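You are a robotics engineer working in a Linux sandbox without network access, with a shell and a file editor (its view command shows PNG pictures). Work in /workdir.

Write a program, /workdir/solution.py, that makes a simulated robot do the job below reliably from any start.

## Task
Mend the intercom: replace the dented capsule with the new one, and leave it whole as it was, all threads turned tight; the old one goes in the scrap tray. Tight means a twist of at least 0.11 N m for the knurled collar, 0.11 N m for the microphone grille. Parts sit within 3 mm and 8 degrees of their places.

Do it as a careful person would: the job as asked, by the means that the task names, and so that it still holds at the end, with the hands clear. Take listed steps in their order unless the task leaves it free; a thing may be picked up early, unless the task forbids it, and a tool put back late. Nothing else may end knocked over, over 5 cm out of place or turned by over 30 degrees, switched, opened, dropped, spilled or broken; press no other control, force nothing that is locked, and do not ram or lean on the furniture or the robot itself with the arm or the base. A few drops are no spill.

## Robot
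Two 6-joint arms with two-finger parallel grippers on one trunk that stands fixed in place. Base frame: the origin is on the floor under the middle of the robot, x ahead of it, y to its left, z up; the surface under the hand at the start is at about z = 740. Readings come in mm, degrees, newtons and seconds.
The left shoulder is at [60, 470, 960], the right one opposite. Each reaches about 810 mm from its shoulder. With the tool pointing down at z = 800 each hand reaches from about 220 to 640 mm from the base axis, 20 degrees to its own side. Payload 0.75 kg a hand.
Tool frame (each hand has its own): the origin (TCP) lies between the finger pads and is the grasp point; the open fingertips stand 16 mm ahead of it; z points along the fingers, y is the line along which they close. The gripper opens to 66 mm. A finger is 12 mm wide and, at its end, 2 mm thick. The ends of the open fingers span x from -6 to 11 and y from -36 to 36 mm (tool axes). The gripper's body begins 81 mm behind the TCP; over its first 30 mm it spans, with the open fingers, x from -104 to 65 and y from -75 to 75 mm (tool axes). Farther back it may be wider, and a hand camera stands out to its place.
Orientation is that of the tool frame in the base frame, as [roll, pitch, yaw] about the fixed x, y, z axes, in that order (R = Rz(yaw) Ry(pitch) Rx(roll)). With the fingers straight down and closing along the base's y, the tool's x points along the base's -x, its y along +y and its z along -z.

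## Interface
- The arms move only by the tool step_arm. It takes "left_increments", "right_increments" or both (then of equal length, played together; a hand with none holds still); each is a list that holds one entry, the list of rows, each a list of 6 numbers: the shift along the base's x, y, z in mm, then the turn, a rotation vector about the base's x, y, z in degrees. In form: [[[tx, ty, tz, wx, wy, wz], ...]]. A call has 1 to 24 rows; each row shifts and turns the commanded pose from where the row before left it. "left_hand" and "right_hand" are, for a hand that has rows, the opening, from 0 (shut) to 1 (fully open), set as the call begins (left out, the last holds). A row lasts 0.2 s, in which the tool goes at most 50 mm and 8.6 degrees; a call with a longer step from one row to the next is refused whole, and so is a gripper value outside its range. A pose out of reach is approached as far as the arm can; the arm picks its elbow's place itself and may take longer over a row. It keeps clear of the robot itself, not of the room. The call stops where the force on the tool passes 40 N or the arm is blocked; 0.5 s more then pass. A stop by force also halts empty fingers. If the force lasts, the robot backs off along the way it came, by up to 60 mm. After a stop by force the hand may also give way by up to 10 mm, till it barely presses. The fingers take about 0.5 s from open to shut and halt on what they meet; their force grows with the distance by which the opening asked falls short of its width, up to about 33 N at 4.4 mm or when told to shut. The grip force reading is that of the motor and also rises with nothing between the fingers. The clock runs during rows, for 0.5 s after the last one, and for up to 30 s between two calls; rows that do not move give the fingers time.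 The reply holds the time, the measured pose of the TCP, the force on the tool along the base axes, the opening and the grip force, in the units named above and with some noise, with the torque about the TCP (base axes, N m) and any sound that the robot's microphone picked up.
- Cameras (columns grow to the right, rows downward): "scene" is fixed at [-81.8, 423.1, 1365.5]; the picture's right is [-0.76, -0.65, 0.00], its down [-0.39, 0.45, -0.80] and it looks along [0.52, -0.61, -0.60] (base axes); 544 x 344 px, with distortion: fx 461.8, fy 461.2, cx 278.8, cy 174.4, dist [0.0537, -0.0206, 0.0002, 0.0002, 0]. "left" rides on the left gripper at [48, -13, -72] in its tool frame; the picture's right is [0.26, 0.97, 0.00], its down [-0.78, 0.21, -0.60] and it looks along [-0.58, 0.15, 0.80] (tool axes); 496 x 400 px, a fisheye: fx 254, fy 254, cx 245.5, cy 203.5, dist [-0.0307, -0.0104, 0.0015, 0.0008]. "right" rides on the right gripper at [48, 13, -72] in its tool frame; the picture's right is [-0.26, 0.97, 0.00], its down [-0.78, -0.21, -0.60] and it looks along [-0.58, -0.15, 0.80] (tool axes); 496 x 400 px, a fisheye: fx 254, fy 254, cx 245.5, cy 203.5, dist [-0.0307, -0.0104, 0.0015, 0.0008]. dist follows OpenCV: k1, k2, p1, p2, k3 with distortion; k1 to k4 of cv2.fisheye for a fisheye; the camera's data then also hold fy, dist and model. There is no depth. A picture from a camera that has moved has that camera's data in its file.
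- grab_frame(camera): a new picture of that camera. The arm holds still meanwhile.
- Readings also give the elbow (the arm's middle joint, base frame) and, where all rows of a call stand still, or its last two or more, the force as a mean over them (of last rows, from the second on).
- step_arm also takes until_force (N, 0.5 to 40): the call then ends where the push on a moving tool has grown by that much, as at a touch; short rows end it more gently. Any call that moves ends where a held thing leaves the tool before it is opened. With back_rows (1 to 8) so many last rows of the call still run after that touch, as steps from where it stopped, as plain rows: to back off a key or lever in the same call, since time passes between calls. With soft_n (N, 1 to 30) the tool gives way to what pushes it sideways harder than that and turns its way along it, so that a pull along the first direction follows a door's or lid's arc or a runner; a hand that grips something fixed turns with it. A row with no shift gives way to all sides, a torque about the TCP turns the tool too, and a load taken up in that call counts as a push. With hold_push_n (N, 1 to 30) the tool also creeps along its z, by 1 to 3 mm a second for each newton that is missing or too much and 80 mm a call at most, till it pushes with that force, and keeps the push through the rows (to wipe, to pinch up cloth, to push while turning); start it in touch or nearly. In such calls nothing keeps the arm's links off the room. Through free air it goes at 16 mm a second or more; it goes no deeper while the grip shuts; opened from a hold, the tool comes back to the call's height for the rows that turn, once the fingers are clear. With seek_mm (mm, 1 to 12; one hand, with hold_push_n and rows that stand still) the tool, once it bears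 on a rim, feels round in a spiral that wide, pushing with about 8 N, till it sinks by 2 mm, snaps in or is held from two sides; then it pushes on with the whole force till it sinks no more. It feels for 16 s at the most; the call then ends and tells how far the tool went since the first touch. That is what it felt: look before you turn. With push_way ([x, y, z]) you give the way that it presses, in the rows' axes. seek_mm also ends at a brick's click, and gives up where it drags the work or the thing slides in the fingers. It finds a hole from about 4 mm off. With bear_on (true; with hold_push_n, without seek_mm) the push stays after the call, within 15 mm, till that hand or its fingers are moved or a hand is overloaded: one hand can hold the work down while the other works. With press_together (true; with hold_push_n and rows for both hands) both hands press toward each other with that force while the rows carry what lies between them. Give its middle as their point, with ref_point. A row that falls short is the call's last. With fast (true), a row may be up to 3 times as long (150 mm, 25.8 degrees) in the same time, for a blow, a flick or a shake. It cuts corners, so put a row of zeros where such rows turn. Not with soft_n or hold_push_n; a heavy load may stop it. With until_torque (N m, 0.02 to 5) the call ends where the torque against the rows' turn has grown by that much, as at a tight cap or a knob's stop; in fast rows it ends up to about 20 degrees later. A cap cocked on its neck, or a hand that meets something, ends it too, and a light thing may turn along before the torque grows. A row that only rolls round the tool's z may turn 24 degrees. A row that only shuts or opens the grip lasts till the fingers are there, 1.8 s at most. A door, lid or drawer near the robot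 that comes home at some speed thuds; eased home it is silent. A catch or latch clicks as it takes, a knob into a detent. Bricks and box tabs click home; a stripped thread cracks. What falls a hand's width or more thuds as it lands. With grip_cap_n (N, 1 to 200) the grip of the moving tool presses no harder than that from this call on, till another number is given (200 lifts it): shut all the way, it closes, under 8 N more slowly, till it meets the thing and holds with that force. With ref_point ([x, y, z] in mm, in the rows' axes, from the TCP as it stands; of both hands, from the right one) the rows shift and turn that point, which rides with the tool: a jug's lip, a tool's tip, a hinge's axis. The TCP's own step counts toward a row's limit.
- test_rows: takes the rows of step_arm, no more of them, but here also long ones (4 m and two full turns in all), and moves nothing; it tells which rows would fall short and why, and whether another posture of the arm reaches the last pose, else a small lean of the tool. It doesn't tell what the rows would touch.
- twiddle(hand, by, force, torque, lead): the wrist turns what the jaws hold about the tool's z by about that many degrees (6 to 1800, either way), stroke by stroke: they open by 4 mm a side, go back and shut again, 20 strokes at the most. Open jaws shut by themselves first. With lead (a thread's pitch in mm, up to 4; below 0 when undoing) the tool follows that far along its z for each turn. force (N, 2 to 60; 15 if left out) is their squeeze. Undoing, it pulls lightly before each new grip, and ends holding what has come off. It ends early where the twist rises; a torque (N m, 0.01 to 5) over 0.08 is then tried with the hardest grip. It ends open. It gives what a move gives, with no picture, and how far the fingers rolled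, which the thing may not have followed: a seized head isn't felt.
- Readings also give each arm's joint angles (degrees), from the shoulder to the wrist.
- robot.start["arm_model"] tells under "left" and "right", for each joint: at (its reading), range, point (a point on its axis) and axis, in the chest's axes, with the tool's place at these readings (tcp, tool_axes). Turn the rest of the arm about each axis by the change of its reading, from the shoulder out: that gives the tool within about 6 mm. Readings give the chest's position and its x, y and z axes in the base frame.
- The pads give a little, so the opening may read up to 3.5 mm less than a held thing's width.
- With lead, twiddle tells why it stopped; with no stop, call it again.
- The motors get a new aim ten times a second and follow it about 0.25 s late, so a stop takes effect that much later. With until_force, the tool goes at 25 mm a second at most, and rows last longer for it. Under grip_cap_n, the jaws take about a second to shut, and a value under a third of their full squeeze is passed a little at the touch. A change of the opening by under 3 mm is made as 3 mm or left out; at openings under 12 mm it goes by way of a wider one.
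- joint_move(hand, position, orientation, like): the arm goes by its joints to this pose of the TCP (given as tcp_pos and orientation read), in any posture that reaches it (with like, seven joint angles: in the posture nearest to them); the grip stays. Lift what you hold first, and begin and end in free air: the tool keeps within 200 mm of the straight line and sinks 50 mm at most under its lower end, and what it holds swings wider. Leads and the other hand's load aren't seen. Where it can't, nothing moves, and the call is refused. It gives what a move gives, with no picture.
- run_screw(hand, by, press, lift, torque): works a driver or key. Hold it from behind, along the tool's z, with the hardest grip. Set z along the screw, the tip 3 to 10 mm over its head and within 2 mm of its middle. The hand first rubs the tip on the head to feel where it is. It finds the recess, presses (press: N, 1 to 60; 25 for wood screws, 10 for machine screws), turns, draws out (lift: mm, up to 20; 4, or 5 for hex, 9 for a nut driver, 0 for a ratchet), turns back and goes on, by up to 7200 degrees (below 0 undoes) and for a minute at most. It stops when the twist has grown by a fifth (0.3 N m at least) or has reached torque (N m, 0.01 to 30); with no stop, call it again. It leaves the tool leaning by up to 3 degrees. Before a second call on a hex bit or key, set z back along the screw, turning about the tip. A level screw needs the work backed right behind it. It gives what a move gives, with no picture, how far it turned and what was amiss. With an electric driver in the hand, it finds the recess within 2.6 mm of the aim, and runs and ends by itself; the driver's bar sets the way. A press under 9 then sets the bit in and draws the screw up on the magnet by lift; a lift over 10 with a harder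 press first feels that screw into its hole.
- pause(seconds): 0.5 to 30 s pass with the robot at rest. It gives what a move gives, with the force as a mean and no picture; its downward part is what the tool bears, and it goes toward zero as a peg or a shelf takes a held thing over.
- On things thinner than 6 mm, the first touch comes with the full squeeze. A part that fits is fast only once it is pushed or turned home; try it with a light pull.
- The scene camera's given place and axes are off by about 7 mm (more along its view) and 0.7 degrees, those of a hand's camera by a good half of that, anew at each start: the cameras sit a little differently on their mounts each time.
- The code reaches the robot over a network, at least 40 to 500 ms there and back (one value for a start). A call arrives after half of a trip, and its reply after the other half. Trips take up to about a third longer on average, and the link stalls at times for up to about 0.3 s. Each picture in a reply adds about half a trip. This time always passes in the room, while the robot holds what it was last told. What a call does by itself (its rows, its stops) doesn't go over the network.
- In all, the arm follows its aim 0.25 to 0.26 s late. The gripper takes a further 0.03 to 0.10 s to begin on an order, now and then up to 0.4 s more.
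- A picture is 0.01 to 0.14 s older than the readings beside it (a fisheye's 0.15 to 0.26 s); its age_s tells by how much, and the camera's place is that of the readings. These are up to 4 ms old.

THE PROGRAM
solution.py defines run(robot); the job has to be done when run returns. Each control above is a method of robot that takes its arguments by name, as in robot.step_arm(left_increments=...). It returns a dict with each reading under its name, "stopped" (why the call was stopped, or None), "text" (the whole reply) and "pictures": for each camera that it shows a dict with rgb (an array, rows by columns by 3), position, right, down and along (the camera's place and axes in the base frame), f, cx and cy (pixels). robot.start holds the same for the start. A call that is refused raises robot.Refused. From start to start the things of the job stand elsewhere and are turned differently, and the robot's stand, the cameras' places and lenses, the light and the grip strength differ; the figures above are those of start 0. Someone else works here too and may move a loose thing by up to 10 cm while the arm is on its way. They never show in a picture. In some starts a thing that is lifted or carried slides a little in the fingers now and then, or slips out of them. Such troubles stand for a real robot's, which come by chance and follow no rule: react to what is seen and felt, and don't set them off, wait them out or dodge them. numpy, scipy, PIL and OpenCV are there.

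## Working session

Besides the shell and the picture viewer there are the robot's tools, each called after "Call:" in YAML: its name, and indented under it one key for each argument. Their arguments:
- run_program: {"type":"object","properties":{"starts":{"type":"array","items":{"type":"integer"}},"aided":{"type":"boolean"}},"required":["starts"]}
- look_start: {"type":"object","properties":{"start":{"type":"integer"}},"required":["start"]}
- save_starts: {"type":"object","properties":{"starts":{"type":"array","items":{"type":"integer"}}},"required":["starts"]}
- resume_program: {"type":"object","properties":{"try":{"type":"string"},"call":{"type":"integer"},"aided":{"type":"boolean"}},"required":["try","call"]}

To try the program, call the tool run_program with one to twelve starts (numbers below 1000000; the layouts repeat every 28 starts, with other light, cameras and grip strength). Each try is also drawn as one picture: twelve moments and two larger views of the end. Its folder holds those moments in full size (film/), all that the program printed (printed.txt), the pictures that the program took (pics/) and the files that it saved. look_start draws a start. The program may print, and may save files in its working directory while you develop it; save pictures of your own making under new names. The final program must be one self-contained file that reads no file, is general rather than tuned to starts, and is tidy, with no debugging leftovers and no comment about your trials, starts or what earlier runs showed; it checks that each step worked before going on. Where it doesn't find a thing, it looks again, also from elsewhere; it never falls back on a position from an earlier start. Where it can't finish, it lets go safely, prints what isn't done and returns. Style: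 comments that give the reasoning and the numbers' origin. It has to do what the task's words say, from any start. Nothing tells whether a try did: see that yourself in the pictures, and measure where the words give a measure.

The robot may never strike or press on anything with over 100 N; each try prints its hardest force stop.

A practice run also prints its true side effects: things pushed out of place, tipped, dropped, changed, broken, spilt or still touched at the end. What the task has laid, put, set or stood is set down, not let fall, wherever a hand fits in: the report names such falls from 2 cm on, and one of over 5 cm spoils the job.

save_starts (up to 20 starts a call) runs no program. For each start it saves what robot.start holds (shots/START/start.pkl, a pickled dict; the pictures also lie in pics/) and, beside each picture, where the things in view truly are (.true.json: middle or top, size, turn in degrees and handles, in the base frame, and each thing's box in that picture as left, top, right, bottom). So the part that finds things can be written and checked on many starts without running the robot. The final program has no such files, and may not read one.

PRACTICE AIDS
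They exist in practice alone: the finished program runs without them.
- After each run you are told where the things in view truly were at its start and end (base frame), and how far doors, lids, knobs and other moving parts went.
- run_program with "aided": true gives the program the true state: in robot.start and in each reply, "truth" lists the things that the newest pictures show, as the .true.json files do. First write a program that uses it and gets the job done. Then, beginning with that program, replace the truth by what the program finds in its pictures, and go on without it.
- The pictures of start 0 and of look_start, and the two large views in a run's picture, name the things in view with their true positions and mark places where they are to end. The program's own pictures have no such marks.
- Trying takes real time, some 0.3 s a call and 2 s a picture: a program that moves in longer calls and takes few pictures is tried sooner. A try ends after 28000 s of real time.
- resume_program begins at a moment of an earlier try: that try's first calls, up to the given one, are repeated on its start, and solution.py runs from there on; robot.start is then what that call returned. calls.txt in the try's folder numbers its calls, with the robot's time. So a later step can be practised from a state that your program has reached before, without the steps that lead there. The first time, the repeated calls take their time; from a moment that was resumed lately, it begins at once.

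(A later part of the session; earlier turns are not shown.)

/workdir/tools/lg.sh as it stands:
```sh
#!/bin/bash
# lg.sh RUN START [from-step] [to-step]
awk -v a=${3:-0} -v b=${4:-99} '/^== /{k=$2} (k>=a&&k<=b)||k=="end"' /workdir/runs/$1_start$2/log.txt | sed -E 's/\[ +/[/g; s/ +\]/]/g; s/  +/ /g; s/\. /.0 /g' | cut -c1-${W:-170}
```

```bash
cd /workdir; cat dev/p40_scene.py dev/p25_parts.py; cat dev/dbg.py dev/go.py dev/go1.py
```

```text
# ---------------------------------------------------------------- the table

CELL = 5.       # mm; the grid covers all of the table that the right hand can reach
GRID = np.stack(np.meshgrid(np.arange(50, 750, CELL), np.arange(-800, 400, CELL), [0.], indexing='ij'), -1)[:, :, 0]
SLOPE, HALF, DEEP = np.radians(54), 210., 195.      # the leaflet's lean, half its width and its depth


def from_above(view, image, z):
    """A picture laid on the grid at height z, and the cells that it shows from steeper than 30 degrees."""
    points = GRID + UP * z
    pixels = view.project(points)
    shown = view.shows(pixels) & (unit(view.t - points)[..., 2] > 0.5)
    return view.sample(pixels, image.astype(np.float32)) * shown, shown


def find_slab(views, colour, size, z):
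    """A flat oblong of one colour: the share of it that was seen, its middle and its turn."""
    maps = [from_above(view, view.likeness(colour), z) for view in views]
    votes = sum(np.minimum(4 * like, 2) - shown for like, shown in maps) / np.maximum(sum(m[1] for m in maps), 1)
    offsets = np.stack(np.meshgrid(*[CELL * np.arange(-22, 23)] * 2, [0.], indexing='ij'), -1)[:, :, 0]
    best = (-1, None, 0)
    for yaw in range(0, 180, 6):
        out = (np.abs(offsets @ turn(UP * yaw))[..., :2] - np.array(size) / 2).max(2)
        inside, around = np.clip(0.5 - out / CELL, 0, 1), (out > 5) * (out < 20) * 1.
        # The colour must end at the oblong's edges, which rules out larger things.
        score = (cv2.filter2D(votes, -1, inside) - cv2.filter2D(np.maximum(votes, 0), -1, around)) / inside.sum()
        best = max(best, (score.max(), GRID.reshape(-1, 3)[score.argmax()] + UP * z, yaw), key=lambda b: b[0])
    return best


def find_mic(view, stack, table):
    """Tries the whole microphone at each large blue patch. The leaflet's drawings of it fit far worse."""
    labels, count = ndimage.label(cv2.GaussianBlur(view.likeness('blue'), (0, 0), 1.5) > 0.4)
    found = []
    for label in range(1, count + 1):
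        pixels = np.argwhere(labels == label)[:, ::-1]
        if len(pixels) > 600 and view.rays(pixels)[:, 2].max() < -0.4:
            points = view.on_plane(pixels, UP * (table + 12))
            middle = flat(points.min(0) + points.max(0)) / 2
            found.append(search(view, Body(stack, middle + UP * table), 25, 20, tilt=2))
    return found


def button_bearing(view, foot):
    """Where the red button lies on the stand, as a bearing from the axis; None if it is hidden."""
    a = np.radians(np.arange(0, 360, 1.5))
    points = foot + np.stack([np.c_[r * np.cos(a), r * np.sin(a), 0 * a + 13] for r in np.arange(32, 50, 2.)])
    pixels = view.project(points)
    u, v, _ = np.moveaxis(view.sample(pixels, view.tint), 2, 0)
    red = ((u > 0.45) & (v > -0.3 * u) & view.shows(pixels)).mean(0)
    if red.sum() < 3:
        return None
    return heading([red @ np.cos(a), red @ np.sin(a)])


def find_leaflet(views, mic):
    """The middle of the leaflet's foot, and its turn. The pictures show mat round its face, but none through it."""
    heights = (0, 25, 50)
    maps = [np.any([from_above(view, view.mat(), mic[2] + z) for view in views], 0) for z in heights]
    offsets = np.stack(np.meshgrid(*[CELL * np.arange(-54, 55)] * 2, [0.], indexing='ij'), -1)[:, :, 0]
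    best = (-np.inf, None, 0)
    for yaw in range(-80, 81, 2):
        back, side, _ = np.moveaxis(offsets @ turn(UP * yaw), 2, 0)
        score = -1e3 * (np.linalg.norm(flat(GRID - mic), axis=2) > 400)
        for z, (free, shown) in zip(heights, maps):
            depth, out = back - z / np.tan(SLOPE), np.abs(side) - HALF
            # The band lies on both sides of the foot and of the two ends, and counts the other way outside.
            band = (depth > (-5 if z else -25)) * (depth < 30) * (out < 40)
            band = band * np.clip(np.maximum(-depth, out) / CELL, -1, 1)
            score = score + cv2.filter2D(2. * free - shown, -1, band, borderType=cv2.BORDER_CONSTANT)
        best = max(best, (score.max(), GRID.reshape(-1, 3)[score.argmax()] + UP * mic[2], yaw), key=lambda b: b[0])
    return best[1:]


class Table:
    """What the survey pictures show: the free mat and the leaflet, the only tall thing near the work."""

    def __init__(self, views, mic):
        self.z = mic[2]
        self.free = ndimage.binary_closing(np.any([from_above(view, view.mat(), self.z)[0] for view in views], 0))
        self.room = CELL * ndimage.distance_transform_edt(self.free)
        self.mat = ndimage.binary_closing(self.free, iterations=14)     # also under the things on it
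        self.leaflet = find_leaflet(views, mic)

    def at(self, grid, points):
        index = np.clip(np.round((points - GRID[0, 0])[..., :2] / CELL).astype(int), 0, np.array(grid.shape) - 1)
        return grid[index[..., 0], index[..., 1]]

    def off_leaflet(self, points):
        """How far these points are from the leaflet, whose ends are known to 15 mm only; below 0 inside it."""
        back, side, z = np.moveaxis((points - self.leaflet[0]) @ turn(UP * self.leaflet[1]), -1, 0)
        return np.max([z * np.cos(SLOPE) - back * np.sin(SLOPE), np.abs(side) - HALF - 15, back - DEEP - 15], 0)


# ---------------------------------------------------------------- the parts

class Part(Shape):
    """A shape that gets handled.

    seat: the height of its foot over the stand's foot; entry: the same where the close fit begins.
    thread: by how much a threaded part rests higher before it is screwed down.
    grip: where the pads take it, over its own foot.
    x: where its axis lies across the pads, in tool axes; what gets turned must lie on the tool's axis.
    force, shut: the squeeze in N and the opening asked; the foam and the rubber go out of round in a harder grip.
    """

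    def __init__(self, name, *shape, seat, entry, grip, x, thread=0., force=200., shut=0., **paint):
        super().__init__(*shape, **paint)
        self.name, self.seat, self.entry, self.thread = name, seat, entry, thread
        self.grip, self.x, self.force, self.shut = grip, x, force, shut
        self.opening = min(2 * self.radius + 17, 66.)
        # Let go at a little over half the lean that would topple it, it rocks back onto its foot.
        self.slant = min(0.55 * heading([self.height / 2, self.profile[1, 0]]), 25)


# Profiles measured in hand-camera pictures from many sides (radius, height in mm).
STAND = Shape([(0, 0), (55.7, 0.6), (56, 9.1), (24.7, 15.7), (18.8, 21.7), (24.6, 54.3), (24.6, 62), (0, 62)],
              [(23.9, 19.6), (56, 9.1)], range(7, 13), blue=[(52, 10), (42, 12.2), (32, 14.3)])
BOSS = Shape([(0, 0), (20.5, 0), (21.1, 4.6), (19, 6), (0, 6)], (), (2, 5, 6))
SOCKET = Shape([(0, 0), (14, 0), (13.7, 7.1), (8.2, 7.1), (8.2, 1), (0, 1)], [(8.2, 7.15)], (2, 6))
BARE = [(STAND, 0), (BOSS, 62), (SOCKET, 68)]
OLD = Part('dented capsule',
           [(0, 0), (7.7, 0), (7.7, 7), (13.1, 7), (13, 8.1), (10.2, 8.6), (9.8, 30.2), (0, 30.2)], [(9.2, 30.3)],
           seat=69, entry=76, grip=21.5, x=4, brown=[(10.1, 17), (10, 25), (6, 30.2)], black=[(7.7, 3), (4, 0)])
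NEW = Part('new capsule',
           [(0, 0), (7.9, 0), (7.9, 7), (13.1, 7), (12.8, 8), (10.2, 8.6), (10.2, 28.9), (7.5, 31), (0, 31)],
           [(7.2, 31), (10.3, 19.4), (10.2, 23.9)], seat=69, entry=76, grip=17, x=3,
           yellow=[(4, 31)], black=[(7.9, 3), (4, 0)], blue=[(10.2, 21.6)], brass=[(11.7, 8.3), (11, 7)])
RING = Part('shock ring', [(10.4, 0), (13.5, 0), (13.4, 5.5), (10.4, 5.7), (10.4, 0)],
            seat=78, entry=100, grip=6.5, x=4, shut=22.5, orange=[(13.5, 2.7), (12, 5.6), (12, 0)])
COLLAR = Part('knurled collar',
              [(14, 0), (17.9, 0), (17.8, 18.3), (10.4, 19.4), (10.4, 16), (14, 16), (14, 0)], (), (0, 10),
              seat=68, entry=85, grip=12, x=0, thread=2.3,
              brass=[(17.9, 6), (17.9, 13), (15.5, 18.7), (12.5, 19.1), (16, 0)])
FILTER = Part('pop filter', [(0, 0), (17.2, 0), (16.9, 16.2), (14, 21.1), (0, 21.6)],
              mouth=10.6, seat=88, entry=100, grip=11, x=3, force=10., shut=31.,
              yellow=[(17.1, 8), (11, 21.3), (5, 21.5), (14, 0)])
GRILLE = Part('grille', [(0, 0), (25.1, 0), (25.1, 47.3), (22.5, 54.5), (0, 57)], [(22.3, 54.7), (25.1, 0)], (2, 7),
              mouth=21.6, seat=62, entry=68, grip=27, x=0, thread=2.3,
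              steel=[(25.1, 10), (25.1, 25), (25.1, 40), (18, 55), (9, 56), (23.3, 0)])
STACKING = [(OLD, NEW), (RING,), (COLLAR,), (FILTER,), (GRILLE,)]       # as the leaflet shows it



import pickle, sys, traceback, io
np.set_printoptions(precision=1,suppress=True,linewidth=200)
LOG=open('log.txt','w')
def log(*a): print(*a,file=LOG,flush=True)
SHAPES={k:v for k,v in globals().items() if isinstance(v,Shape)}
class Spy:
    def __init__(s,r): s.r=r; s.start=r.start; s.Refused=r.Refused; s.truth=r.start.get('truth'); s.n=0; s.t=0; s.T={}
    def __getattr__(s,k):
        f=getattr(s.r,k)
        def g(**a):
            o=f(**a); s.n+=1; s.t=o.get('time',s.t)
            if k=='grab_frame':
                s.truth=o.get('truth',s.truth); s.T.update({t['name']:t for t in s.truth or [] if 'centre' in t})
            ex=[l for l in o.get('text','').split('\n') if not l.startswith(('left_','right_','chest','time','stops so far')) and 'joints allow' not in l]
            if ex and k!='test_rows' and (k!='grab_frame' or any('heard' in l for l in ex)): log('   >>',s.n,k,' | '.join(ex)[:200])
            return o
        return g
class P(pickle.Pickler):
    def persistent_id(s,o):
        if isinstance(o,Spy): return 'robot'
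        if isinstance(o,tuple) and o and o[0] is Trouble: return 'Trouble'
        if isinstance(o,Shape): return [k for k,v in SHAPES.items() if v is o][0]
        if isinstance(o,type) and o.__name__ in('View','Body','Table','Arm','Mount','Job'): return o.__name__
class U(pickle.Unpickler):
    def persistent_load(s,k): return s.robot if k=='robot' else globals()[k]
def tr(robot,*names):
    return ' '.join(f"[{t['name'][:7]} {' '.join(str(int(c)) for c in t['centre'])} y{t.get('yaw') or 0:.0f} t{t.get('tilt')}]" for t in robot.truth or [] if 'centre' in t and any(n in t['name'] for n in names))
def wrapm(cls,name,after):
    f=getattr(cls,name)
    def g(s,*a,**k):
        r=f(s,*a,**k); after(s,r,*a,**k); return r
    setattr(cls,name,g)
def _look(a,v):
    d={k:x for k,x in v.__dict__.items() if k not in('smooth','tint','maps')}; d['rgb']=d['rgb'].astype('uint8'); d.update(truth=a.robot.truth,width=a.width,q=a.q,mount=(a.mount.R,a.mount.t),grey=a.mount.grey,tilt=a.tilt)
    pickle.dump(d,open(f'{a.robot.n}.view','wb'))
wrapm(Arm,'look',_look)
def nm(b): return '+'.join(getattr(s,'name','mic')[:6] for s,_ in (b.stack[:1] if b.stack[0][0] is STAND else b.stack))
def tl(b): return turn_of(swing(UP,b.axis))[:2]
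_see=Hand.see
def see(s,view,body,radius,tilt=.5):
    global MATCH
    m,MATCH=MATCH,-1
    try: r=_see(s,view,body,radius,tilt)
    finally: MATCH=m
    log(f'  {s.arm.robot.n} see',nm(body),r.foot,'d',r.at(r.height-10)-body.at(r.height-10),'tilt',tl(r),f'{r.support:.2f} {r.match:.2f}')
    if r.match<MATCH-0.08*(radius<7) and r.support<0.9: raise Lost(body.stack[0][0])
    return r
Hand.see=see
wrapm(Hand,'check_held',lambda s,r,v:log(f'  {s.arm.robot.n} held',nm(s.held),s.held.foot,f'{s.held_lean():.1f} w',s.arm.width,' '.join(f'<{b.foot-s.note[2].foot} {np.degrees(np.arctan2(-b.axis[0],-b.axis[2])):.0f} {b.support:.2f} {b.match:.2f}>' for b in s.note[:2]),tr(s.arm.robot,s.held.stack[0][0].name)))
wrapm(Hand,'shut',lambda s,r,*a:log(f'  {s.arm.robot.n} shut',nm(s.held),s.held.foot,'w',s.arm.width,'p',s.arm.p,'q',s.arm.q[3:]))
wrapm(Hand,'choose',lambda s,r,o,*a,**k:log(f'  choose of {len(o)} cost {[x[0] for x in o if x[1][0] is r[0]][0]:.0f}+{s.crowding(*r,*a):.0f}',r[0],f'yaw {heading(r[1][:,1])-90:.0f} lean {np.degrees(np.arcsin(r[1][2,0])):.0f} side {np.degrees(np.arcsin(r[1][2,1])):.0f}'))
_settle=Arm.settle
def settle(a,p,R,*x,**k):
    f=a.force
    try: _settle(a,p,R,*x,**k)
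    except Trouble: log(f'  {a.robot.n} settle failed',p,a.p,'F',f,a.force,'q',a.q); raise
Arm.settle=settle
wrapm(Hand,'inspect',lambda s,r,st,p:log(f'  {s.arm.robot.n} inspect',nm(Body(st,UP)),p,'->',*([r.middle,f'tilt {angle(r.axis,UP):.0f} gap {r.lowest()-s.table.z:.0f} {r.match:.2f}'] if r else ['none']),tr(s.arm.robot,Body(st,UP).stack[0][0].name)))
wrapm(Hand,'locate',lambda s,r,p,*a:log(f'  {s.arm.robot.n} located',p.name,s.loose[p].middle,tl(s.loose[p]),f'{s.loose[p].match:.2f}',tr(s.arm.robot,p.name)))
wrapm(Hand,'let_go',lambda s,r,*a:log(f'  {s.arm.robot.n} let go',nm(r),r.foot,tl(r)))
def _sa(s,k,v):
    if k=='note' and isinstance(v[0],float): log(f'  {s.arm.robot.n} lift',np.array(v[:2]),f'{v[2]:.2f}')
    if k=='note' and isinstance(v[0],str): log(f'  {s.arm.robot.n}',*[np.round(x,2) if not isinstance(x,str) else x for x in v])
    object.__setattr__(s,k,v)
Job.__setattr__=_sa
_feel=Arm.feel
def feel(a,goal,R,step=1.5):
    p0=a.p; f=a.follow; rec=[]
    def fo(path,**k):
        r=f(path,**k); d=a.p-a.chain(path[-1])[0]; rec.append(f'{d[2]:.1f}/{a.force[2]:.0f}'); a.lat=d[:2]; return r
    a.follow=fo
    try: r=_feel(a,goal,R,step)
    finally: del a.follow
    log(f'  {a.robot.n} feel',r,f'{p0[2]:.1f}->{a.p[2]:.1f} of {goal[2]:.1f}',' '.join(rec[-9:]),'lat',a.lat); return r
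Arm.feel=feel
wrapm(Arm,'push',lambda a,r,f,*x:f and log(f'  {a.robot.n} push',f,r,a.p,'F',a.force))
wrapm(Job,'lower_on',lambda s,r,p,*a:log(f'  lowered {r} sag',np.round(s.arm.sag-s.arm.usual[0],2).tolist(),np.round(s.arm.slack-s.arm.usual[1],2).tolist()))
TW=[]
wrapm(Job,'twist',lambda s,r,c:TW.append(f'{r*100:.0f}'+('*' if c>1 else '')))
wrapm(Job,'unscrew',lambda s,r,p:(log('  twist',' '.join(TW)),TW.clear()))
wrapm(Job,'tighten',lambda s,r,p:(log('  twist',len(TW),' '.join(TW)),TW.clear()))
wrapm(Job,'measure_arm',lambda s,r:log('  arm',s.arm.hand,s.arm.tilt,np.round(s.arm.slack,2).tolist(),s.foot))
wrapm(Job,'survey',lambda s,r:log('  tilt',s.arm.tilt,'slack',np.round(s.arm.slack,2).tolist(),'foot',s.foot,'tray',s.tray,'home',s.home[1]))
_print=print
def print(*a,**k):
    if 'file' not in k: log('!!',ROBOT[0].n,*a); a=(ROBOT[0].n,)+a
    _print(*a,**k)
ROBOT=[None]
def fill(job):
    a=job.arm; a.__dict__.setdefault('usual',(a.sag,a.slack))
    for k,v in Job(a.robot).__dict__.items(): job.__dict__.setdefault(k,v)
    job.mishaps=Job(a.robot).mishaps
    for x in (job.arm,job.idle): x.mount.nominal=Mount(x.hand).nominal
def drive(robot,state=None,until=99):
    robot=ROBOT[0]=Spy(robot); first=0
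    if state:
        u=U(open(state,'rb')); u.robot=robot; job,first,robot.n,keep=u.load(); robot.start.update(keep); fill(job)
    else: job=Job(robot)
    for k,(name,step) in list(enumerate(job.steps()))[first:until]:
        job.arm.reply={'text':''}
        P(open(f'step{k}_{robot.n}.pkl','wb')).dump((job,k,robot.n,{'arm_model':robot.start['arm_model']}))
        log(f'== {k} {name} call {robot.n} t {robot.t:.0f}',tr(robot,'intercom mic'))
        try: job.attempt(step) if hasattr(job,'attempt') else step()
        except Exception as e:
            log(traceback.format_exc()[-600:], TW); print('FAILED',k,name,repr(e)); job.arm.look(); return job
    job.arm.look(); log('== end',robot.n,robot.t,tr(robot,'')); print('done',robot.n,round(robot.t)); return job
def run(robot): drive(robot)
def run(robot): drive(robot,'/workdir/st.pkl',12)
```

```bash
cd /workdir; cat dev/p50_hand.py
```

```text
# ---------------------------------------------------------------- handling things

PAD = 11.       # the pads take a part this far ahead of the TCP, 5 mm from their tips
NEAR = 300.     # nearer than this to the trunk's axis, a leaning hand would meet the robot itself
SWEEP = 120.    # the radius that the gripper's body sweeps as it rolls
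MATCH = 0.46    # a fit on the right thing scores over 0.55, one on something else under 0.45
SURE = 0.53     # so much is asked where the thing may well not be there
LEANS = (-60, 36)       # beyond these, the gripper's body meets the table before the fingers do
BODY = np.array([(x, y, z) for x in np.linspace(-104, 65, 8) for y in np.linspace(-75, 75, 7) for z in (-81, -111)]
                + [(x, y, z) for x in (-45, 0, 45) for y in (-45, 0, 45) for z in (-140, -170, -200)]
                + [(x, y, -66) for x in (35, 60) for y in (-26, 0, 26)])       # the gripper, the wrist and the camera


def pose(yaw, lean=0.):
    """Tool axes with the fingers closing level. With lean > 0, the hand lies toward yaw with its camera on top."""
    return turn(UP * yaw) @ turn(Y * lean) @ DOWN


class Hand:
    """The working hand among the things on the table; it takes them, carries them and sets them down."""

    def __init__(self, robot):
        self.arm, self.idle = Arm(robot, 'right'), Arm(robot, 'left')
        self.on = [OLD, RING, COLLAR, FILTER, GRILLE]       # the parts on the stand
        self.loose = {}                                     # the others, each as it was last seen
        self.held = None                                    # the body in the fingers, in tool axes
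        self.foot = self.table = self.tray = None           # the stand's foot, and what the survey finds
        self.touched = False                                # whether the hand may have moved the stand unseen
        self.tries, self.dice = 0, np.random.default_rng(0)     # failed tries of this step; they vary the next

    @property
    def holding(self):
        return self.held.stack[0][0] if self.held else None

    def mic(self):
        return Body(BARE + [(part, part.seat) for part in self.on], self.foot)

    def bodies(self, but=None):
        return [body for part, body in self.loose.items() if part is not but]

    def on_table(self, body):
        return body.moved(np.eye(3), UP * (self.table.z - body.lowest()))

    # ------------------------------------------------------------ planning

    def crowding(self, p, R, opening, target=None, arm=None):
        """A cost for the hand coming near the table, the leaflet or a thing, or the arm being stretched."""
        fingers = np.array([(x, side * min(opening / 2 + out, 75), z) for side in (-1, 1) for x, out, z in
                            ((10, 3, 16), (-3, 3, 14), (15, 17, -20), (-10, 17, -20), (-22, 28, -40), (30, 30, -45))])
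        columns = [(b.middle, norm([b.radius, b.height / 2 * norm(b.axis[:2])]), 2 * b.middle[2] - b.lowest())
                   for b in self.bodies(target)]
        if target is not STAND:
            columns += [(self.foot, 25, self.foot[2] + self.mic().height), (self.foot, 56, self.foot[2] + 11)]
        wrist, shoulder = p - TOOL * R[:, 2], (arm or self.arm).shoulder
        # The hand comes and goes over 50 mm, upward or back along the tool.
        cost = 5 * max(max(norm(wrist + way - shoulder) for way in (0 * UP, 50 * UP, -50 * R[:, 2])) - REACH, 0) ** 2
        cost += max(NEAR - 40 - norm(flat(wrist)), 0) ** 2
        forearm = wrist + np.arange(0, 250, 25)[:, None] * unit(shoulder - wrist) - 30 * UP
        # The wanted gaps cover the error of a place seen from afar (about 10 mm) and of the tool's lean.
        for points, wanted in ((fingers @ R.T + p, 10), (forearm, 20), (BODY @ R.T + p, 25)):
            gaps = [self.table.off_leaflet(points)]
            gaps += [np.maximum(np.linalg.norm(flat(points - at), axis=1) - radius, points[:, 2] - top)
                     for at, radius, top in columns]
            cost += sum(max(wanted - gap.min(), 0) ** 2 for gap in gaps)
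            columns.append((self.tray[0], 75, self.table.z + 12))       # only the fingers may go into the tray
        floor = self.table.z + 8 * ~self.table.at(self.table.free, points)      # the board is 8 mm thick
        return cost + max((floor + 14 - points[:, 2]).max(), 0) ** 2

    def choose(self, options, opening, target=None):
        """Of options (cost, pose, poses that are to follow), gives the best pose that has room and is in reach."""
        ranked = []
        for cost, *poses in options:
            crowding = [self.crowding(p, R, opening, target) for p, R in poses]
            if max(crowding) < 400:     # that leaves the gripper's body a gap of 5 mm
                ranked.append((cost + sum(crowding) + 20 * self.tries * self.dice.random(), poses))
        for _, poses in sorted(ranked, key=lambda option: option[0])[:300]:
            if all(self.arm.reaches(p, R) for p, R in poses):
                return poses[0]
        raise Trouble('there is no room for the hand')

    def yaws(self, p):
        """All yaws, each with a small cost for leaving the one in which the lean was measured."""
        return [(abs(off) / 15, self.arm.bearing(p) + off) for off in range(-150, 151, 15)]

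    def spots(self, room, reach=530.):
        """Free places on the mat within this reach, nearest to the microphone first."""
        points = GRID[::3, ::3][self.table.room[::3, ::3] > room] + UP * self.table.z
        away = lambda p: np.linalg.norm(flat(points - p), axis=1)
        good = ((away(self.arm.shoulder) > 330) & (away(self.arm.shoulder) < reach) & (away(0 * UP) > NEAR)
                & (away(self.foot) > 75 + room) & (away(self.tray[0]) > 80 + room)
                & (self.table.off_leaflet(points) > 30 + room) & (self.table.off_leaflet(points + 190 * UP) > SWEEP))
        for body in self.bodies():
            good &= away(body.middle) > 45 + room
        return points[good][np.argsort(away(self.foot)[good])]

    def resting_at(self, spot, R):
        """The TCP at which the held part, with the tool turned so, rests on a spot."""
        hanging = self.held.moved(R, 0 * UP)
        return spot - flat(hanging.middle) - UP * hanging.lowest()

    # ------------------------------------------------------------ moving and looking

    def safe_height(self):
        """At this height of the TCP, fingers and load pass 15 mm over the tallest thing."""
        hang = max(norm(self.held.foot), norm(self.held.at(self.held.height))) if self.held else 0
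        return self.foot[2] + self.mic().height + 15 + max(hang, 25)

    def detour(self, start, goal):
        """The waypoints, none or one, that take the gripper round the leaflet's corner on the shoulder's side."""
        def gap(*points):
            return self.table.off_leaflet(np.linspace(points[:-1], points[1:], 20) + 81 * UP).min()

        wanted = min(SWEEP, gap(start, start), gap(goal, goal)) - 5
        if gap(start, goal) > wanted:
            return []
        inward = unit(flat(self.arm.shoulder - (start + goal) / 2))
        vias = [np.maximum(start + share * (goal - start) + out * inward, [NEAR - 40, -np.inf, 0])
                for out in range(20, 200, 20) for share in (0.5, 0.3, 0.7)]
        return [max(vias, key=lambda via: min(gap(start, via, goal), wanted))]

    def rise(self, pace=35., **options):
        if self.arm.p[2] < self.safe_height() - 3:
            self.arm.go(self.arm.drawn_in(flat(self.arm.p) + UP * self.safe_height(), self.arm.R), pace=pace, **options)

    def travel(self, p, R):
        """Goes up, across and down."""
        arm = self.arm
        if norm(flat(p - arm.p)) > 25 or angle(R[:, 2], arm.R[:, 2]) > 10:
            self.rise()
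            over = arm.drawn_in(flat(p) + UP * max(self.safe_height(), p[2]), R)
            for via in self.detour(arm.p, over) if self.table else []:
                arm.go(via, pose(arm.bearing(via) - arm.side * arm.q[5]))
            arm.go(over, R)
        elif angle(R[:, 0], arm.R[:, 0]) > 10:
            arm.go(flat(arm.p) + UP * max(arm.p[2], p[2]), R)
        arm.go(p, R, pace=20)

    def look_down(self, p, height, yaw=0., ahead=-15.):
        """A picture of a place, so far ahead of the fingers, or from as near as the arm and the leaflet allow."""
        R, back = pose(self.arm.bearing(p) + yaw), unit(flat(self.arm.shoulder - p))
        p = flat(p) + ahead * R[:, 0] + UP * (self.foot[2] + height)
        for _ in range(60):
            if norm(p + UP * TOOL - self.arm.shoulder) < REACH - 10 and (
                    self.table is None or self.table.off_leaflet(np.r_[BODY, [TIP * UP]] @ R.T + p).min() > 30):
                break
            p = p + 5 * back
        self.travel(np.maximum(p, [NEAR - 40, -np.inf, 0]), R)
        return self.arm.look()

    def see(self, view, body, radius, tilt=0.5):
        """The body as this picture shows it, within radius mm of where it should be."""
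        others = [self.held.moved(*view.tool)] if self.held else []
        # Heights are read right to 4 mm with the tool upright, and to 16 mm with it leaning far.
        depth = min(radius, 4 + 14 * norm(view.tool[0][:2, 2]))
        seen = fit(view, search(view, body, radius, depth, tilt=tilt, others=others), tilt=tilt, others=others)
        # A short search can't stray to another thing, and from close by little of the paint may be in sight.
        if seen.match < MATCH - 0.08 * (radius < 7) and seen.support < 0.9:
            raise Lost(body.stack[0][0])
        return seen

    def see_mic(self, view, radius):
        """Updates the stand's place. The work is at its top, so any error of lean is left to its foot."""
        seen = self.see(view, self.mic(), radius, 2.)
        self.foot, self.touched = seen.at(seen.height - 10) - UP * (seen.height - 10), False
        return self.mic()

    def sitting(self, view, part):
        """How far over its seat a part sits on the stand; None if it is not there."""
        rest = [Body(BARE + [(other, other.seat) for other in self.on if other is not part], self.foot)]
        seen = max((fit(view, Body(part, self.foot + UP * height), (0.3, 0.3, 3), 0.5, rest, (3, 2, 1.5))
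                    for height in range(part.seat, part.entry + 4, 2)), key=lambda body: body.match)
        self.note = 'sit', part.name, seen.foot - self.foot - UP * part.seat, seen.support, seen.match
        # The sum is over 1.1 for a part that is there, and under 0.95 on what lies beneath it.
        return seen.foot[2] - self.foot[2] - part.seat if seen.support + seen.match > 1.02 else None

    def inspect(self, stack, place):
        """The body that lies at this place, if it is one of this kind. Its pose shows best from near by and aslant."""
        def close(p):
            return norm(flat(p - place)) < 50

        def room(yaw):      # the hand stands back to the side on which it has most room
            p = flat(place) + 50 * pose(self.arm.bearing(place) + yaw)[:, 0]
            return min(p[0] - NEAR, 0) + min(norm(flat(p - self.foot)) - 170, 0) - abs(yaw) / 10

        found = []
        for yaw in sorted(range(-120, 121, 60), key=room)[:2:-1]:
            near = norm(flat(place - self.foot)) < 190
            view = self.look_down(place, max(110, near * (self.mic().height + 15)), yaw, 50)
            found += [body for body in find(view, stack, self.table.z, close, [self.mic()], self.perch(place))
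                      if body.match > SURE and self.table.off_leaflet(body.middle) > body.radius - 15]
            # One that has tipped over, or is far from the picture's middle, gets a second look.
            if found and found[0].axis[2] > 0.9 and norm(flat(found[0].middle - place)) < 20:
                break
            place = found[0].middle if found else place
        return max(found, key=lambda body: body.match, default=None)

    def perch(self, place):
        """How high over the mat a thing may lie here: the stand's foot, the board and the tray raise it."""
        return 6. if self.table.at(self.table.room, place) > 15 and norm(flat(place - self.foot)) > 70 else 20.

    def locate(self, part, near):
        """Looks for a loose part round a place, and then farther out."""
        stack, tried = self.loose[part].stack if part in self.loose else part, []

        def allowed(p):
            return (self.table.at(self.table.mat, p) and self.table.off_leaflet(p) > -5
                    and norm(flat(p - self.foot)) > 35
                    and all(norm(flat(p - body.middle)) > body.radius + 8 for body in self.bodies(part) + tried))

        self.arm.grip(OPEN)
        for offset in ((0, 0), (100, 0), (-100, 0), (0, -150), (0, 150),
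                       (-120, -150), (-120, 150), (0, -300), (0, 300)):
            view = self.look_down(near + turn(UP * self.arm.bearing(near))[:, :2] @ offset, 165)
            for body in find(view, stack, self.table.z, allowed, [self.mic()], 20.):
                if body.match > MATCH and allowed(body.middle):
                    tried.append(body)
                    seen = self.inspect(stack, body.middle)
                    if seen:
                        self.loose[part] = seen
                        return
        raise Trouble(f'the {part.name} is nowhere to be seen')

    # ------------------------------------------------------------ taking and letting go

    def close_in(self, body, grip, x, R, see, backs=(50, 12, 0)):
        """Brings the open fingers round a body, looking at it from these distances on the way."""
        for count, back in enumerate(backs + backs[-1:] * 4):
            goal = body.at(grip) - R @ [x, 0, PAD + back]
            # At the last distance, it is corrected till the miss is within a picture's noise, or later thrice that.
            miss = norm((goal - self.arm.p) * [1, 1, 0.6]) / (1.6 if back else 0.8)
            if count >= len(backs) and miss < (1 if count < len(backs) + 2 else 3):
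                return body
            if back > 30 and count == 0:
                self.travel(goal, R)
            else:
                self.arm.settle(goal, R, within=1.2 if back else 0.6)
            body = see(self.arm.look(), body, 22 if back > 30 else 4)
        raise Trouble('the fingers do not get to their place')

    def shut(self, part, body):
        """Shuts the fingers on a body, softly first so as not to knock it over."""
        arm = self.arm
        held = body.moved(arm.R.T, -arm.R.T @ arm.p)
        for _ in range(5):      # under a light squeeze the fingers may take longer than the call
            width = arm.width
            arm.grip(part.shut, min(part.force, 6))
            if arm.width < 2 * body.radius + 1 and (not part.shut or arm.width > width - 1):
                break
        arm.grip(part.shut, part.force)
        # The pads bring it to the middle between them.
        self.held, arm.heard = Body(held.stack, held.foot * [1, 0, 1], held.axis * [1, 0, 1]), ''
        self.check_grip()

    def check_grip(self):
        """Every part is over 19 mm thick, and the opening reads 3.5 mm low at most.

        The robot's word that a thing has left the tool is not relied on: it says so too when foam yields.
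        """
        if self.arm.width < 14:
            raise Lost(self.forget())

    def forget(self):
        """Books the held part as lost, somewhere under the hand."""
        part, where = self.holding, self.held.moved(self.arm.R, self.arm.p)
        self.held = None
        if part not in self.on:
            self.loose[part] = self.on_table(Body(where.stack, where.foot))
        return part

    def check_held(self, view):
        """Measures where the part sits in the fingers, in which it may have slid, or swung about the pads."""
        self.check_grip()
        part, axis, view = self.holding, self.held.axis, copy(view)
        # The work is done in tool axes, stretched so that a squashed part is round again.
        squash = np.array([1, min((self.arm.width + 0.7) / (2 * part.radius), 1) if part.shut else 1, 1])
        view.R, view.t = squash[:, None] * self.arm.mount.R, self.arm.mount.t / squash

        def best(swings, radius, tilt, slides=(0,)):
            guesses = [Body(self.held.stack, self.held.at(-slid), axis).moved(E, PAD * UP - E @ (PAD * UP))
                       for E in (turn(Y * a) for a in swings) for slid in slides]
            return max((search(view, guess, radius, 0, (4, 0.3, 4), (0.1, tilt, 0.1), plane=Y) for guess in guesses),
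                       key=lambda body: body.support + body.match)

        seen, swung = best([0], 2, 0.1), best([-24, -12, 0, 12, 24], 9, 5)
        if swung.support < 0.6 and axis[2] < -0.9:      # held upright it scores more, unless it has slid far down
            swung = best([-24, -12, 0, 12, 24], 9, 5, np.arange(0, part.height / 2 + 1, 9))
        self.note = seen, swung, self.held
        # A free fit of the lean is only good to 2 degrees, so it must be clearly better, and clearly different.
        if swung.support > seen.support + 0.12:
            if angle(swung.axis, axis) > 4:
                seen, axis = swung, swung.axis
            else:
                slid = Body(seen.stack, swung.middle - axis * seen.height / 2, axis)
                seen = fit(view, slid, (4, 0.3, 4), 0.1, (), (2, 1.5))
        beyond = (TIP * UP - seen.foot) @ axis > seen.height        # then what is seen lies below the fingers
        if seen.match > MATCH - 0.1 and not beyond:
            self.held = Body(seen.stack, seen.foot * [1, 0, 1], axis * [1, 0, 1])
        elif part.shut and (beyond or painted(view, self.held.coat(view)) < 0.1):
            raise Lost(self.forget())       # on soft parts the fingers do not shut, so their opening can't tell

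    def held_lean(self):
        """By how much the held part leans when the tool is upright, counted as in pose."""
        return float(np.degrees(np.arctan2(-self.held.axis[0], -self.held.axis[2])))

    def held_well(self, lean):
        """Whether the held part leans by less than this, and has not slid down by a quarter of its height."""
        part = self.holding
        return abs(self.held_lean()) < lean and self.held.foot[2] < PAD + part.grip + max(part.height / 4, 4)

    def let_go(self, back=45.):
        arm, where = self.arm, self.held.moved(self.arm.R, self.arm.p)
        arm.relax()
        arm.grip(self.holding.opening)
        self.held = None
        if back:
            arm.go(arm.p - back * arm.R[:, 2], pace=8)
        return where

    def pick(self, part, carrier=None, wanted=0.):
        """Takes a loose part from the table, or from the carrier that it sits on, with the hand leaning as wanted.

        One that does not stand upright is taken with the hand leaning toward its top, as far as
        there is room, so that it can be set down more upright.
        """
        owner = carrier or part
        body = self.loose[owner]
        grip = dict(body.stack)[part] + part.grip
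        tipped = angle(body.axis, UP)
        if tipped < 30:
            body = Body(body.stack, body.foot)
            ways = [(cost + 20 * abs(lean - wanted), pose(yaw, lean))
                    for cost, yaw in self.yaws(body.foot) for lean in (0, -15, -30, -45)]
        elif tipped > 150:
            ways = [(cost + 100 * (lean < 1), pose(yaw, lean))
                    for cost, yaw in self.yaws(body.foot) for lean in (LEANS[1], 0, -20, -40)]
        else:
            # To reach farther, the hand may also lean round the part's axis, till the lower finger nears the table.
            most = np.degrees(np.arcsin(max(body.radius - 9, 0) / (part.opening / 2 + 3)))
            ways = [(100 * (flip or tipped - lean + LEANS[0] > part.slant - 4)     # these take a further regrip
                     + abs(lean - LEANS[1] * (not flip)) + 5 * abs(side),
                     turn(side * unit(flat(body.axis))) @ pose(heading(body.axis) + 180 * flip, lean))
                    for flip in (False, True) for lean in range(LEANS[1], -45, -9) for side in (0, most, -most)]
        _, R = self.choose([(cost, (body.at(grip) - R @ [part.x, 0, PAD], R)) for cost, R in ways], part.opening, owner)
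        self.arm.grip(part.opening)
        tilt = 0.2 if tipped < 30 and R[2, 2] < -0.99 else 3.
        # Where fingertips or gripper come within 5 mm of the table, the last of the way is felt.
        felt, x = tilt > 1 or grip < 8, part.x if tilt < 1 else 1.
        body = self.close_in(body, grip, x, R, partial(self.see, tilt=tilt), (50, 22, 10) if felt else (50, 12, 0))
        if felt and self.arm.feel(body.at(grip) - R @ [x, 0, PAD], R):
            self.arm.relax()
        if carrier:
            self.loose[carrier], body = Body(carrier, body.foot), Body(part, body.at(grip - part.grip), body.axis)
        else:
            del self.loose[part]
        self.shut(part, body)
        self.arm.go(self.arm.p + 30 * UP, pace=3 if carrier else 8)
        self.check_held(self.arm.look())

    def settings(self, tipped, slant):
        """Options to let the held part go so far tipped, within slant degrees; lying, it must be fit to be righted."""
        part, wanted, options = self.holding, wrap(tipped - self.held_lean()), []
        easy = abs(wanted) < 20 and not tipped
        leans = {float(np.clip(wanted, LEANS[0] + spare, LEANS[1])) for spare in (1, 4, 7, 10)}
        for rank, spot in enumerate(self.spots(40)[:120:4] if easy else self.spots(40, 560)[::8]):
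            for cost, yaw in self.yaws(spot)[::2]:
                for lean in [lean for lean in sorted(leans) if abs(lean - wanted) < slant]:
                    R = pose(yaw, lean)
                    poses = [(self.resting_at(spot, R), R)]
                    if tipped:
                        laid = self.held.moved(R, poses[0][0])
                        R = pose(heading(laid.axis) if abs(tipped) < 180 else yaw, LEANS[1])
                        poses.append((laid.at(part.grip) - R @ [part.x, 0, PAD], R))
                    # A lying part may roll a little, so it is best where it has room.
                    cost_of_spot = 2 * rank if easy else max(80 - self.table.at(self.table.room, spot), 0)
                    options.append((cost + cost_of_spot + 100 * ((lean - wanted) / slant) ** 2, *poses))
        return options

    def set_down(self):
        """Sets the held part on a free place: upright, or else on its side, or else on its head."""
        part = self.holding
        side = angle(resting(self.held.stack, 0)[-1].axis, UP)
        for tipped, slant in ((0, part.slant), (side, 20), (-side, 20), (180, part.slant)):
            with suppress(Trouble):
                p, R = self.choose(self.settings(tipped, slant), part.opening)
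                break
        else:
            raise Trouble(f'there is no room to set the {part.name} down')
        self.lower_at(p, R, 8 if R[2, 2] < -0.94 and not tipped else 16)
        self.loose[part] = self.on_table(self.let_go())

    def lower_at(self, p, R, doubt):
        """Lowers the held part till it touches, within doubt mm of the TCP's being at p."""
        self.travel(p + UP * (doubt + 15), R)
        before = self.held.moved(R, p).lowest()
        self.check_held(self.arm.look())
        p = p + UP * (before - self.held.moved(R, p).lowest())
        self.arm.settle(p + UP * doubt, R, within=1.5)
        for _ in range(3):      # friction can feign a touch, so one that comes early is tried again
            self.arm.feel(p - UP * (3 if self.holding.shut else doubt), R)
            if self.arm.p[2] < p[2] + doubt / 2:
                break

    def stand_up(self, part):
        """Ends with the part standing upright on the table."""
        for _ in range(6):
            if not self.held:
                if angle(self.loose[part].axis, UP) < 30:
                    return
                self.pick(part)
            self.set_down()
            self.review(part)
        raise Trouble(f'the {part.name} does not stay upright')

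    def review(self, part):
        """Looks how a loose part lies, and searches for it if it is gone."""
        body = self.loose[part]
        self.arm.grip(OPEN)
        seen = self.inspect(body.stack, body.middle)
        if not seen:
            self.locate(part, body.middle)
        elif abs(body.axis[2]) < 0.5 and seen.axis @ body.axis < -0.7:
            # Lying, its two ends may look alike; it has not turned over since it was laid.
            self.loose[part] = Body(seen.stack, seen.at(seen.height), -seen.axis)
        else:
            self.loose[part] = seen

    def fetch(self, part):
        """Ends with the part in the fingers, upright and in line with the tool."""
        for _ in range(5):
            if not self.held:
                self.pick(part)
            if self.held_well(6):
                return
            self.stand_up(part)
        raise Trouble(f'the {part.name} could not be taken upright')
```

```bash
cd /workdir; ls runs | tail -12; ls runs/074* | head -30; W=170 tools/lg.sh 074 121 11 12 | head -70
```

```text
074_start116
074_start117
074_start118
074_start121
074_start124
074_start125
074_start127
074_start131
074_start132
074_start135
074_start136
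074_start138
runs/074_start116:
100.view
11.view
116.view
128.view
130.view
137.view
139.view
14.view
144.view
160.view
164.view
168.view
175.view
177.view
182.view
201.view
203.view
207.view
22.view
222.view
228.view
238.view
24.view
241.view
248.view
250.view
256.view
26.view
271.view
== 11 put on the grille call 644 t 1086 [interco 382 -131 778 y-64 t0]
 choose of 84 cost 6+0 [441.3 -229.5 778.1] yaw -58 lean 0 side 0
 650 see grille [440.3 -230.0 739.6] d [-1.0 -0.4 -0.5] tilt [-0.0 0.] 0.68 0.62
 655 see grille [440.4 -229.7 739.7] d [0.2 0.2 0.1] tilt [0.1 0.2] 0.71 0.75
 657 see grille [440.3 -229.6 739.4] d [0.0 0.0 -0.3] tilt [0.1 0.3] 0.82 0.80
 659 shut grille [0.6 0.0 37.7] w 48.0 p [440.6 -230.0 777.6] q [-2.9 49.3 93.5]
 661 held grille [0.3 0.0 37.8] 0.3 w 48.0 <[-0.3 0.2 0.1] 0 0.84 0.79> <[-0.6 0.2 0.1] 0 0.86 0.79> [microph 440 -233 799 y-84 t0]
 665 held grille [0.3 0.0 37.8] 0.3 w 48.0 <[0.0 0.1 0.] 0 0.93 0.85> <[-0.0 0.1 0.] 0 0.93 0.85> [microph 384 -132 902 y20 t0]
 665 see mic [382.3 -128.7 739.8] d [-0.5 0.4 -0.1] tilt [0.4 0.2] 0.94 0.88
 667 held grille [0.4 0.0 37.7] 0.3 w 48.0 <[0.1 0.1 -0.1] 0 0.90 0.85> <[0.1 0.1 -0.1] 0 0.89 0.85> [microph 383 -133 889 y20 t0]
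 667 see mic [382.6 -128.7 739.7] d [0.0 0.3 -0.1] tilt [0.2 0.1] 0.95 0.89
 675 held grille [0.4 0.0 37.8] 0.3 w 48.0 <[-0.0 0.1 0.] 0 0.91 0.85> <[0.0 0.1 0.] 0 0.90 0.85> [microph 383 -131 882 y20 t0]
 675 see mic [382.4 -128.5 740.] d [-0.3 0.0 0.3] tilt [0.3 0.] 0.94 0.88
 682 held grille [0.4 0.0 37.7] 0.3 w 48.0 <[0.0 0.1 -0.1] 0 0.84 0.82> <[0.0 0.1 -0.] 0 0.85 0.83> [microph 382 -132 881 y20 t1]
 682 see mic [382.6 -128.7 740.] d [0.8 -0.6 -0.] tilt [0.4 0.4] 0.98 0.89
 703 feel False 890.2->848.3 of 848.7 -0.2/2 0.2/3 -0.4/2 0.6/2 0.4/2 0.6/3 0.0/2 -0.5/1 -0.4/1 lat [0.7 0.2]
 703 short 1.39
 714 feel True 848.4->841.4 of 835.8 0.4/0 -0.9/2 -1.6/1 0.2/4 2.0/8 lat [-1.1 0.8]
 714 short -0.61
 lowered True sag [0.06, -0.07, -0.12, -0.04, -0.0, -0.0] [0.06, 0.04, -0.05, 0.04, -0.11, -0.04]
 717 let go grille [382.2 -128.6 803.7] [0.0 0.1]
 719 see mic [383.2 -128.7 741.4] d [-0.1 1.0 1.4] tilt [-0.1 -0.1] 0.87 0.85
 719 sit grille [-0.0 -0.0 0.2] 0.87 0.86
 724 see mic [381.2 -128.2 741.8] d [-1.2 0.3 0.4] tilt [-0.0 0.4] 0.83 0.84
 726 see mic [381.2 -128.1 741.6] d [0.1 0.1 -0.2] tilt [-0.0 0.5] 0.77 0.78
 728 see mic [380.8 -128.2 741.7] d [-0.3 -0.1 0.1] tilt [0.0 0.5] 0.82 0.79
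 730 shut grille [-0.1 -0.0 37.5] w 48.2 p [382.4 -128.5 841.4] q [-2.4 60.6 -157.4]
 731 push -14 False [382.5 -128.3 838.4] F [4.2 4.4 14.5]
 752 let go grille [381.9 -127.9 799.4] [0.6 0.5]
 759 see mic [380.8 -128.1 740.9] d [-0.1 -0.4 -0.8] tilt [0.2 0.5] 0.87 0.81
 761 shut grille [0.2 -0.0 38.4] w 49.0 p [382.1 -128.4 841.5] q [-2.2 60.5 -158.4]
 762 push -14 False [381.8 -128.5 839.6] F [3.7 3.9 17.8]
 786 let go grille [381.9 -128.2 798.7] [0.7 0.5]
 793 see mic [380.9 -127.9 739.8] d [0.2 0.0 -1.1] tilt [0.4 0.4] 0.88 0.82
 798 see mic [381.0 -127.8 740.1] d [0.0 0.1 0.4] tilt [0.4 0.4] 0.90 0.82
 800 shut grille [-0.6 0.0 38.1] w 49.0 p [381.9 -128.3 840.2] q [-2.5 59.7 -157.6]
 801 push -14 False [381.2 -128.6 838.1] F [4.5 4.0 15.]
 804 let go grille [377.9 -128.9 796.7] [0.2 1.]
 810 see mic [381.3 -128.0 740.] d [0.3 -0.2 -0.2] tilt [0.4 0.4] 0.91 0.84
 814 see mic [380.8 -127.7 740.2] d [-0.4 0.2 0.2] tilt [0.4 0.5] 0.89 0.83
 818 see mic [380.9 -127.8 739.9] d [0.1 -0.0 -0.3] tilt [0.4 0.4] 0.90 0.83
 820 shut grille [-0.2 0.0 38.2] w 49.0 p [381.9 -128.3 840.3] q [-2.2 60.0 -157.9]
 821 push -14 False [381.8 -128.5 839.8] F [4.7 3.9 15.]
 837 let go grille [381.2 -129.5 796.8] [0.4 0.7]
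 844 see mic [381.1 -127.7 739.6] d [0.2 0.1 -0.3] tilt [0.4 0.5] 0.90 0.83
 846 shut grille [-0.2 0.0 38.2] w 49.0 p [382.1 -128.2 840.] q [-2.4 60.0 -157.1]
 847 push -14 False [381.8 -128.5 838.7] F [3.2 3.4 16.5]
 855 let go grille [379.2 -128.6 796.] [0.0 0.9]
 859 see mic [380.7 -127.9 739.6] d [-0.4 -0.2 -0.] tilt [0.4 0.4] 0.88 0.81
 861 see mic [380.9 -127.9 739.5] d [0.2 -0.0 -0.1] tilt [0.4 0.4] 0.90 0.83
 863 shut grille [0.0 -0.0 38.6] w 49.0 p [381.8 -128.4 840.] q [-2.5 60.5 -156.8]
 864 push -14 False [381.7 -128.3 839.2] F [3.3 1.9 16.9]
 872 let go grille [379.3 -128.9 794.7] [-0.2 0.6]
 877 see mic [380.8 -127.8 739.6] d [-0.1 0.0 0.] tilt [0.4 0.4] 0.90 0.82
 879 shut grille [-0.2 -0.0 37.8] w 49.0 p [380.8 -128.7 839.7] q [-2.5 60.6 -156.8]
 880 push -14 False [381.0 -128.9 838.4] F [2.1 1.4 17.2]
 888 let go grille [377.4 -129.3 794.] [-0.4 1.1]
 895 see mic [381.1 -127.9 739.7] d [0.3 -0.1 0.1] tilt [0.4 0.5] 0.91 0.83
 897 shut grille [0.4 0.0 37.7] w 49.0 p [380.9 -128.8 839.5] q [-2.6 60.1 -157.]
 898 push -14 False [380.6 -129.1 838.4] F [4.7 5.2 16.3]
 901 let go grille [377.8 -128.7 795.8] [-0.0 1.]
!! 901 Trying again, since the grille does not get tight.
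 910 see mic [382.4 -128.6 740.] d [-0.5 0.8 0.] tilt [0.0 -0.] 0.92 0.88
 915 inspect dented [272.2 -170.5 754.3] -> [273.3 -168.1 749.2] tilt 0 gap -6 0.85 [dented 275 -174 755 y-57 t0]
 919 see mic [382.6 -128.9 739.8] d [0.1 -0.2 -0.2] tilt [0.0 -0.] 0.91 0.88
 919 sit grille [-0.1 0.0 0.1] 0.86 0.87
 924 see mic [381.3 -127.9 740.] d [-0.5 0.6 0.2] tilt [0.2 0.3] 0.91 0.88
 927 see mic [381.0 -127.7 739.6] d [-0.1 -0.0 -0.3] tilt [0.3 0.4] 0.90 0.84
 932 see mic [381.0 -127.9 739.7] d [0.1 -0.2 0.1] tilt [0.4 0.4] 0.89 0.83
 934 shut grille [-0.3 -0.0 38.] w 49.0 p [382.0 -128.5 839.7] q [-2.5 60.0 -156.8]
```

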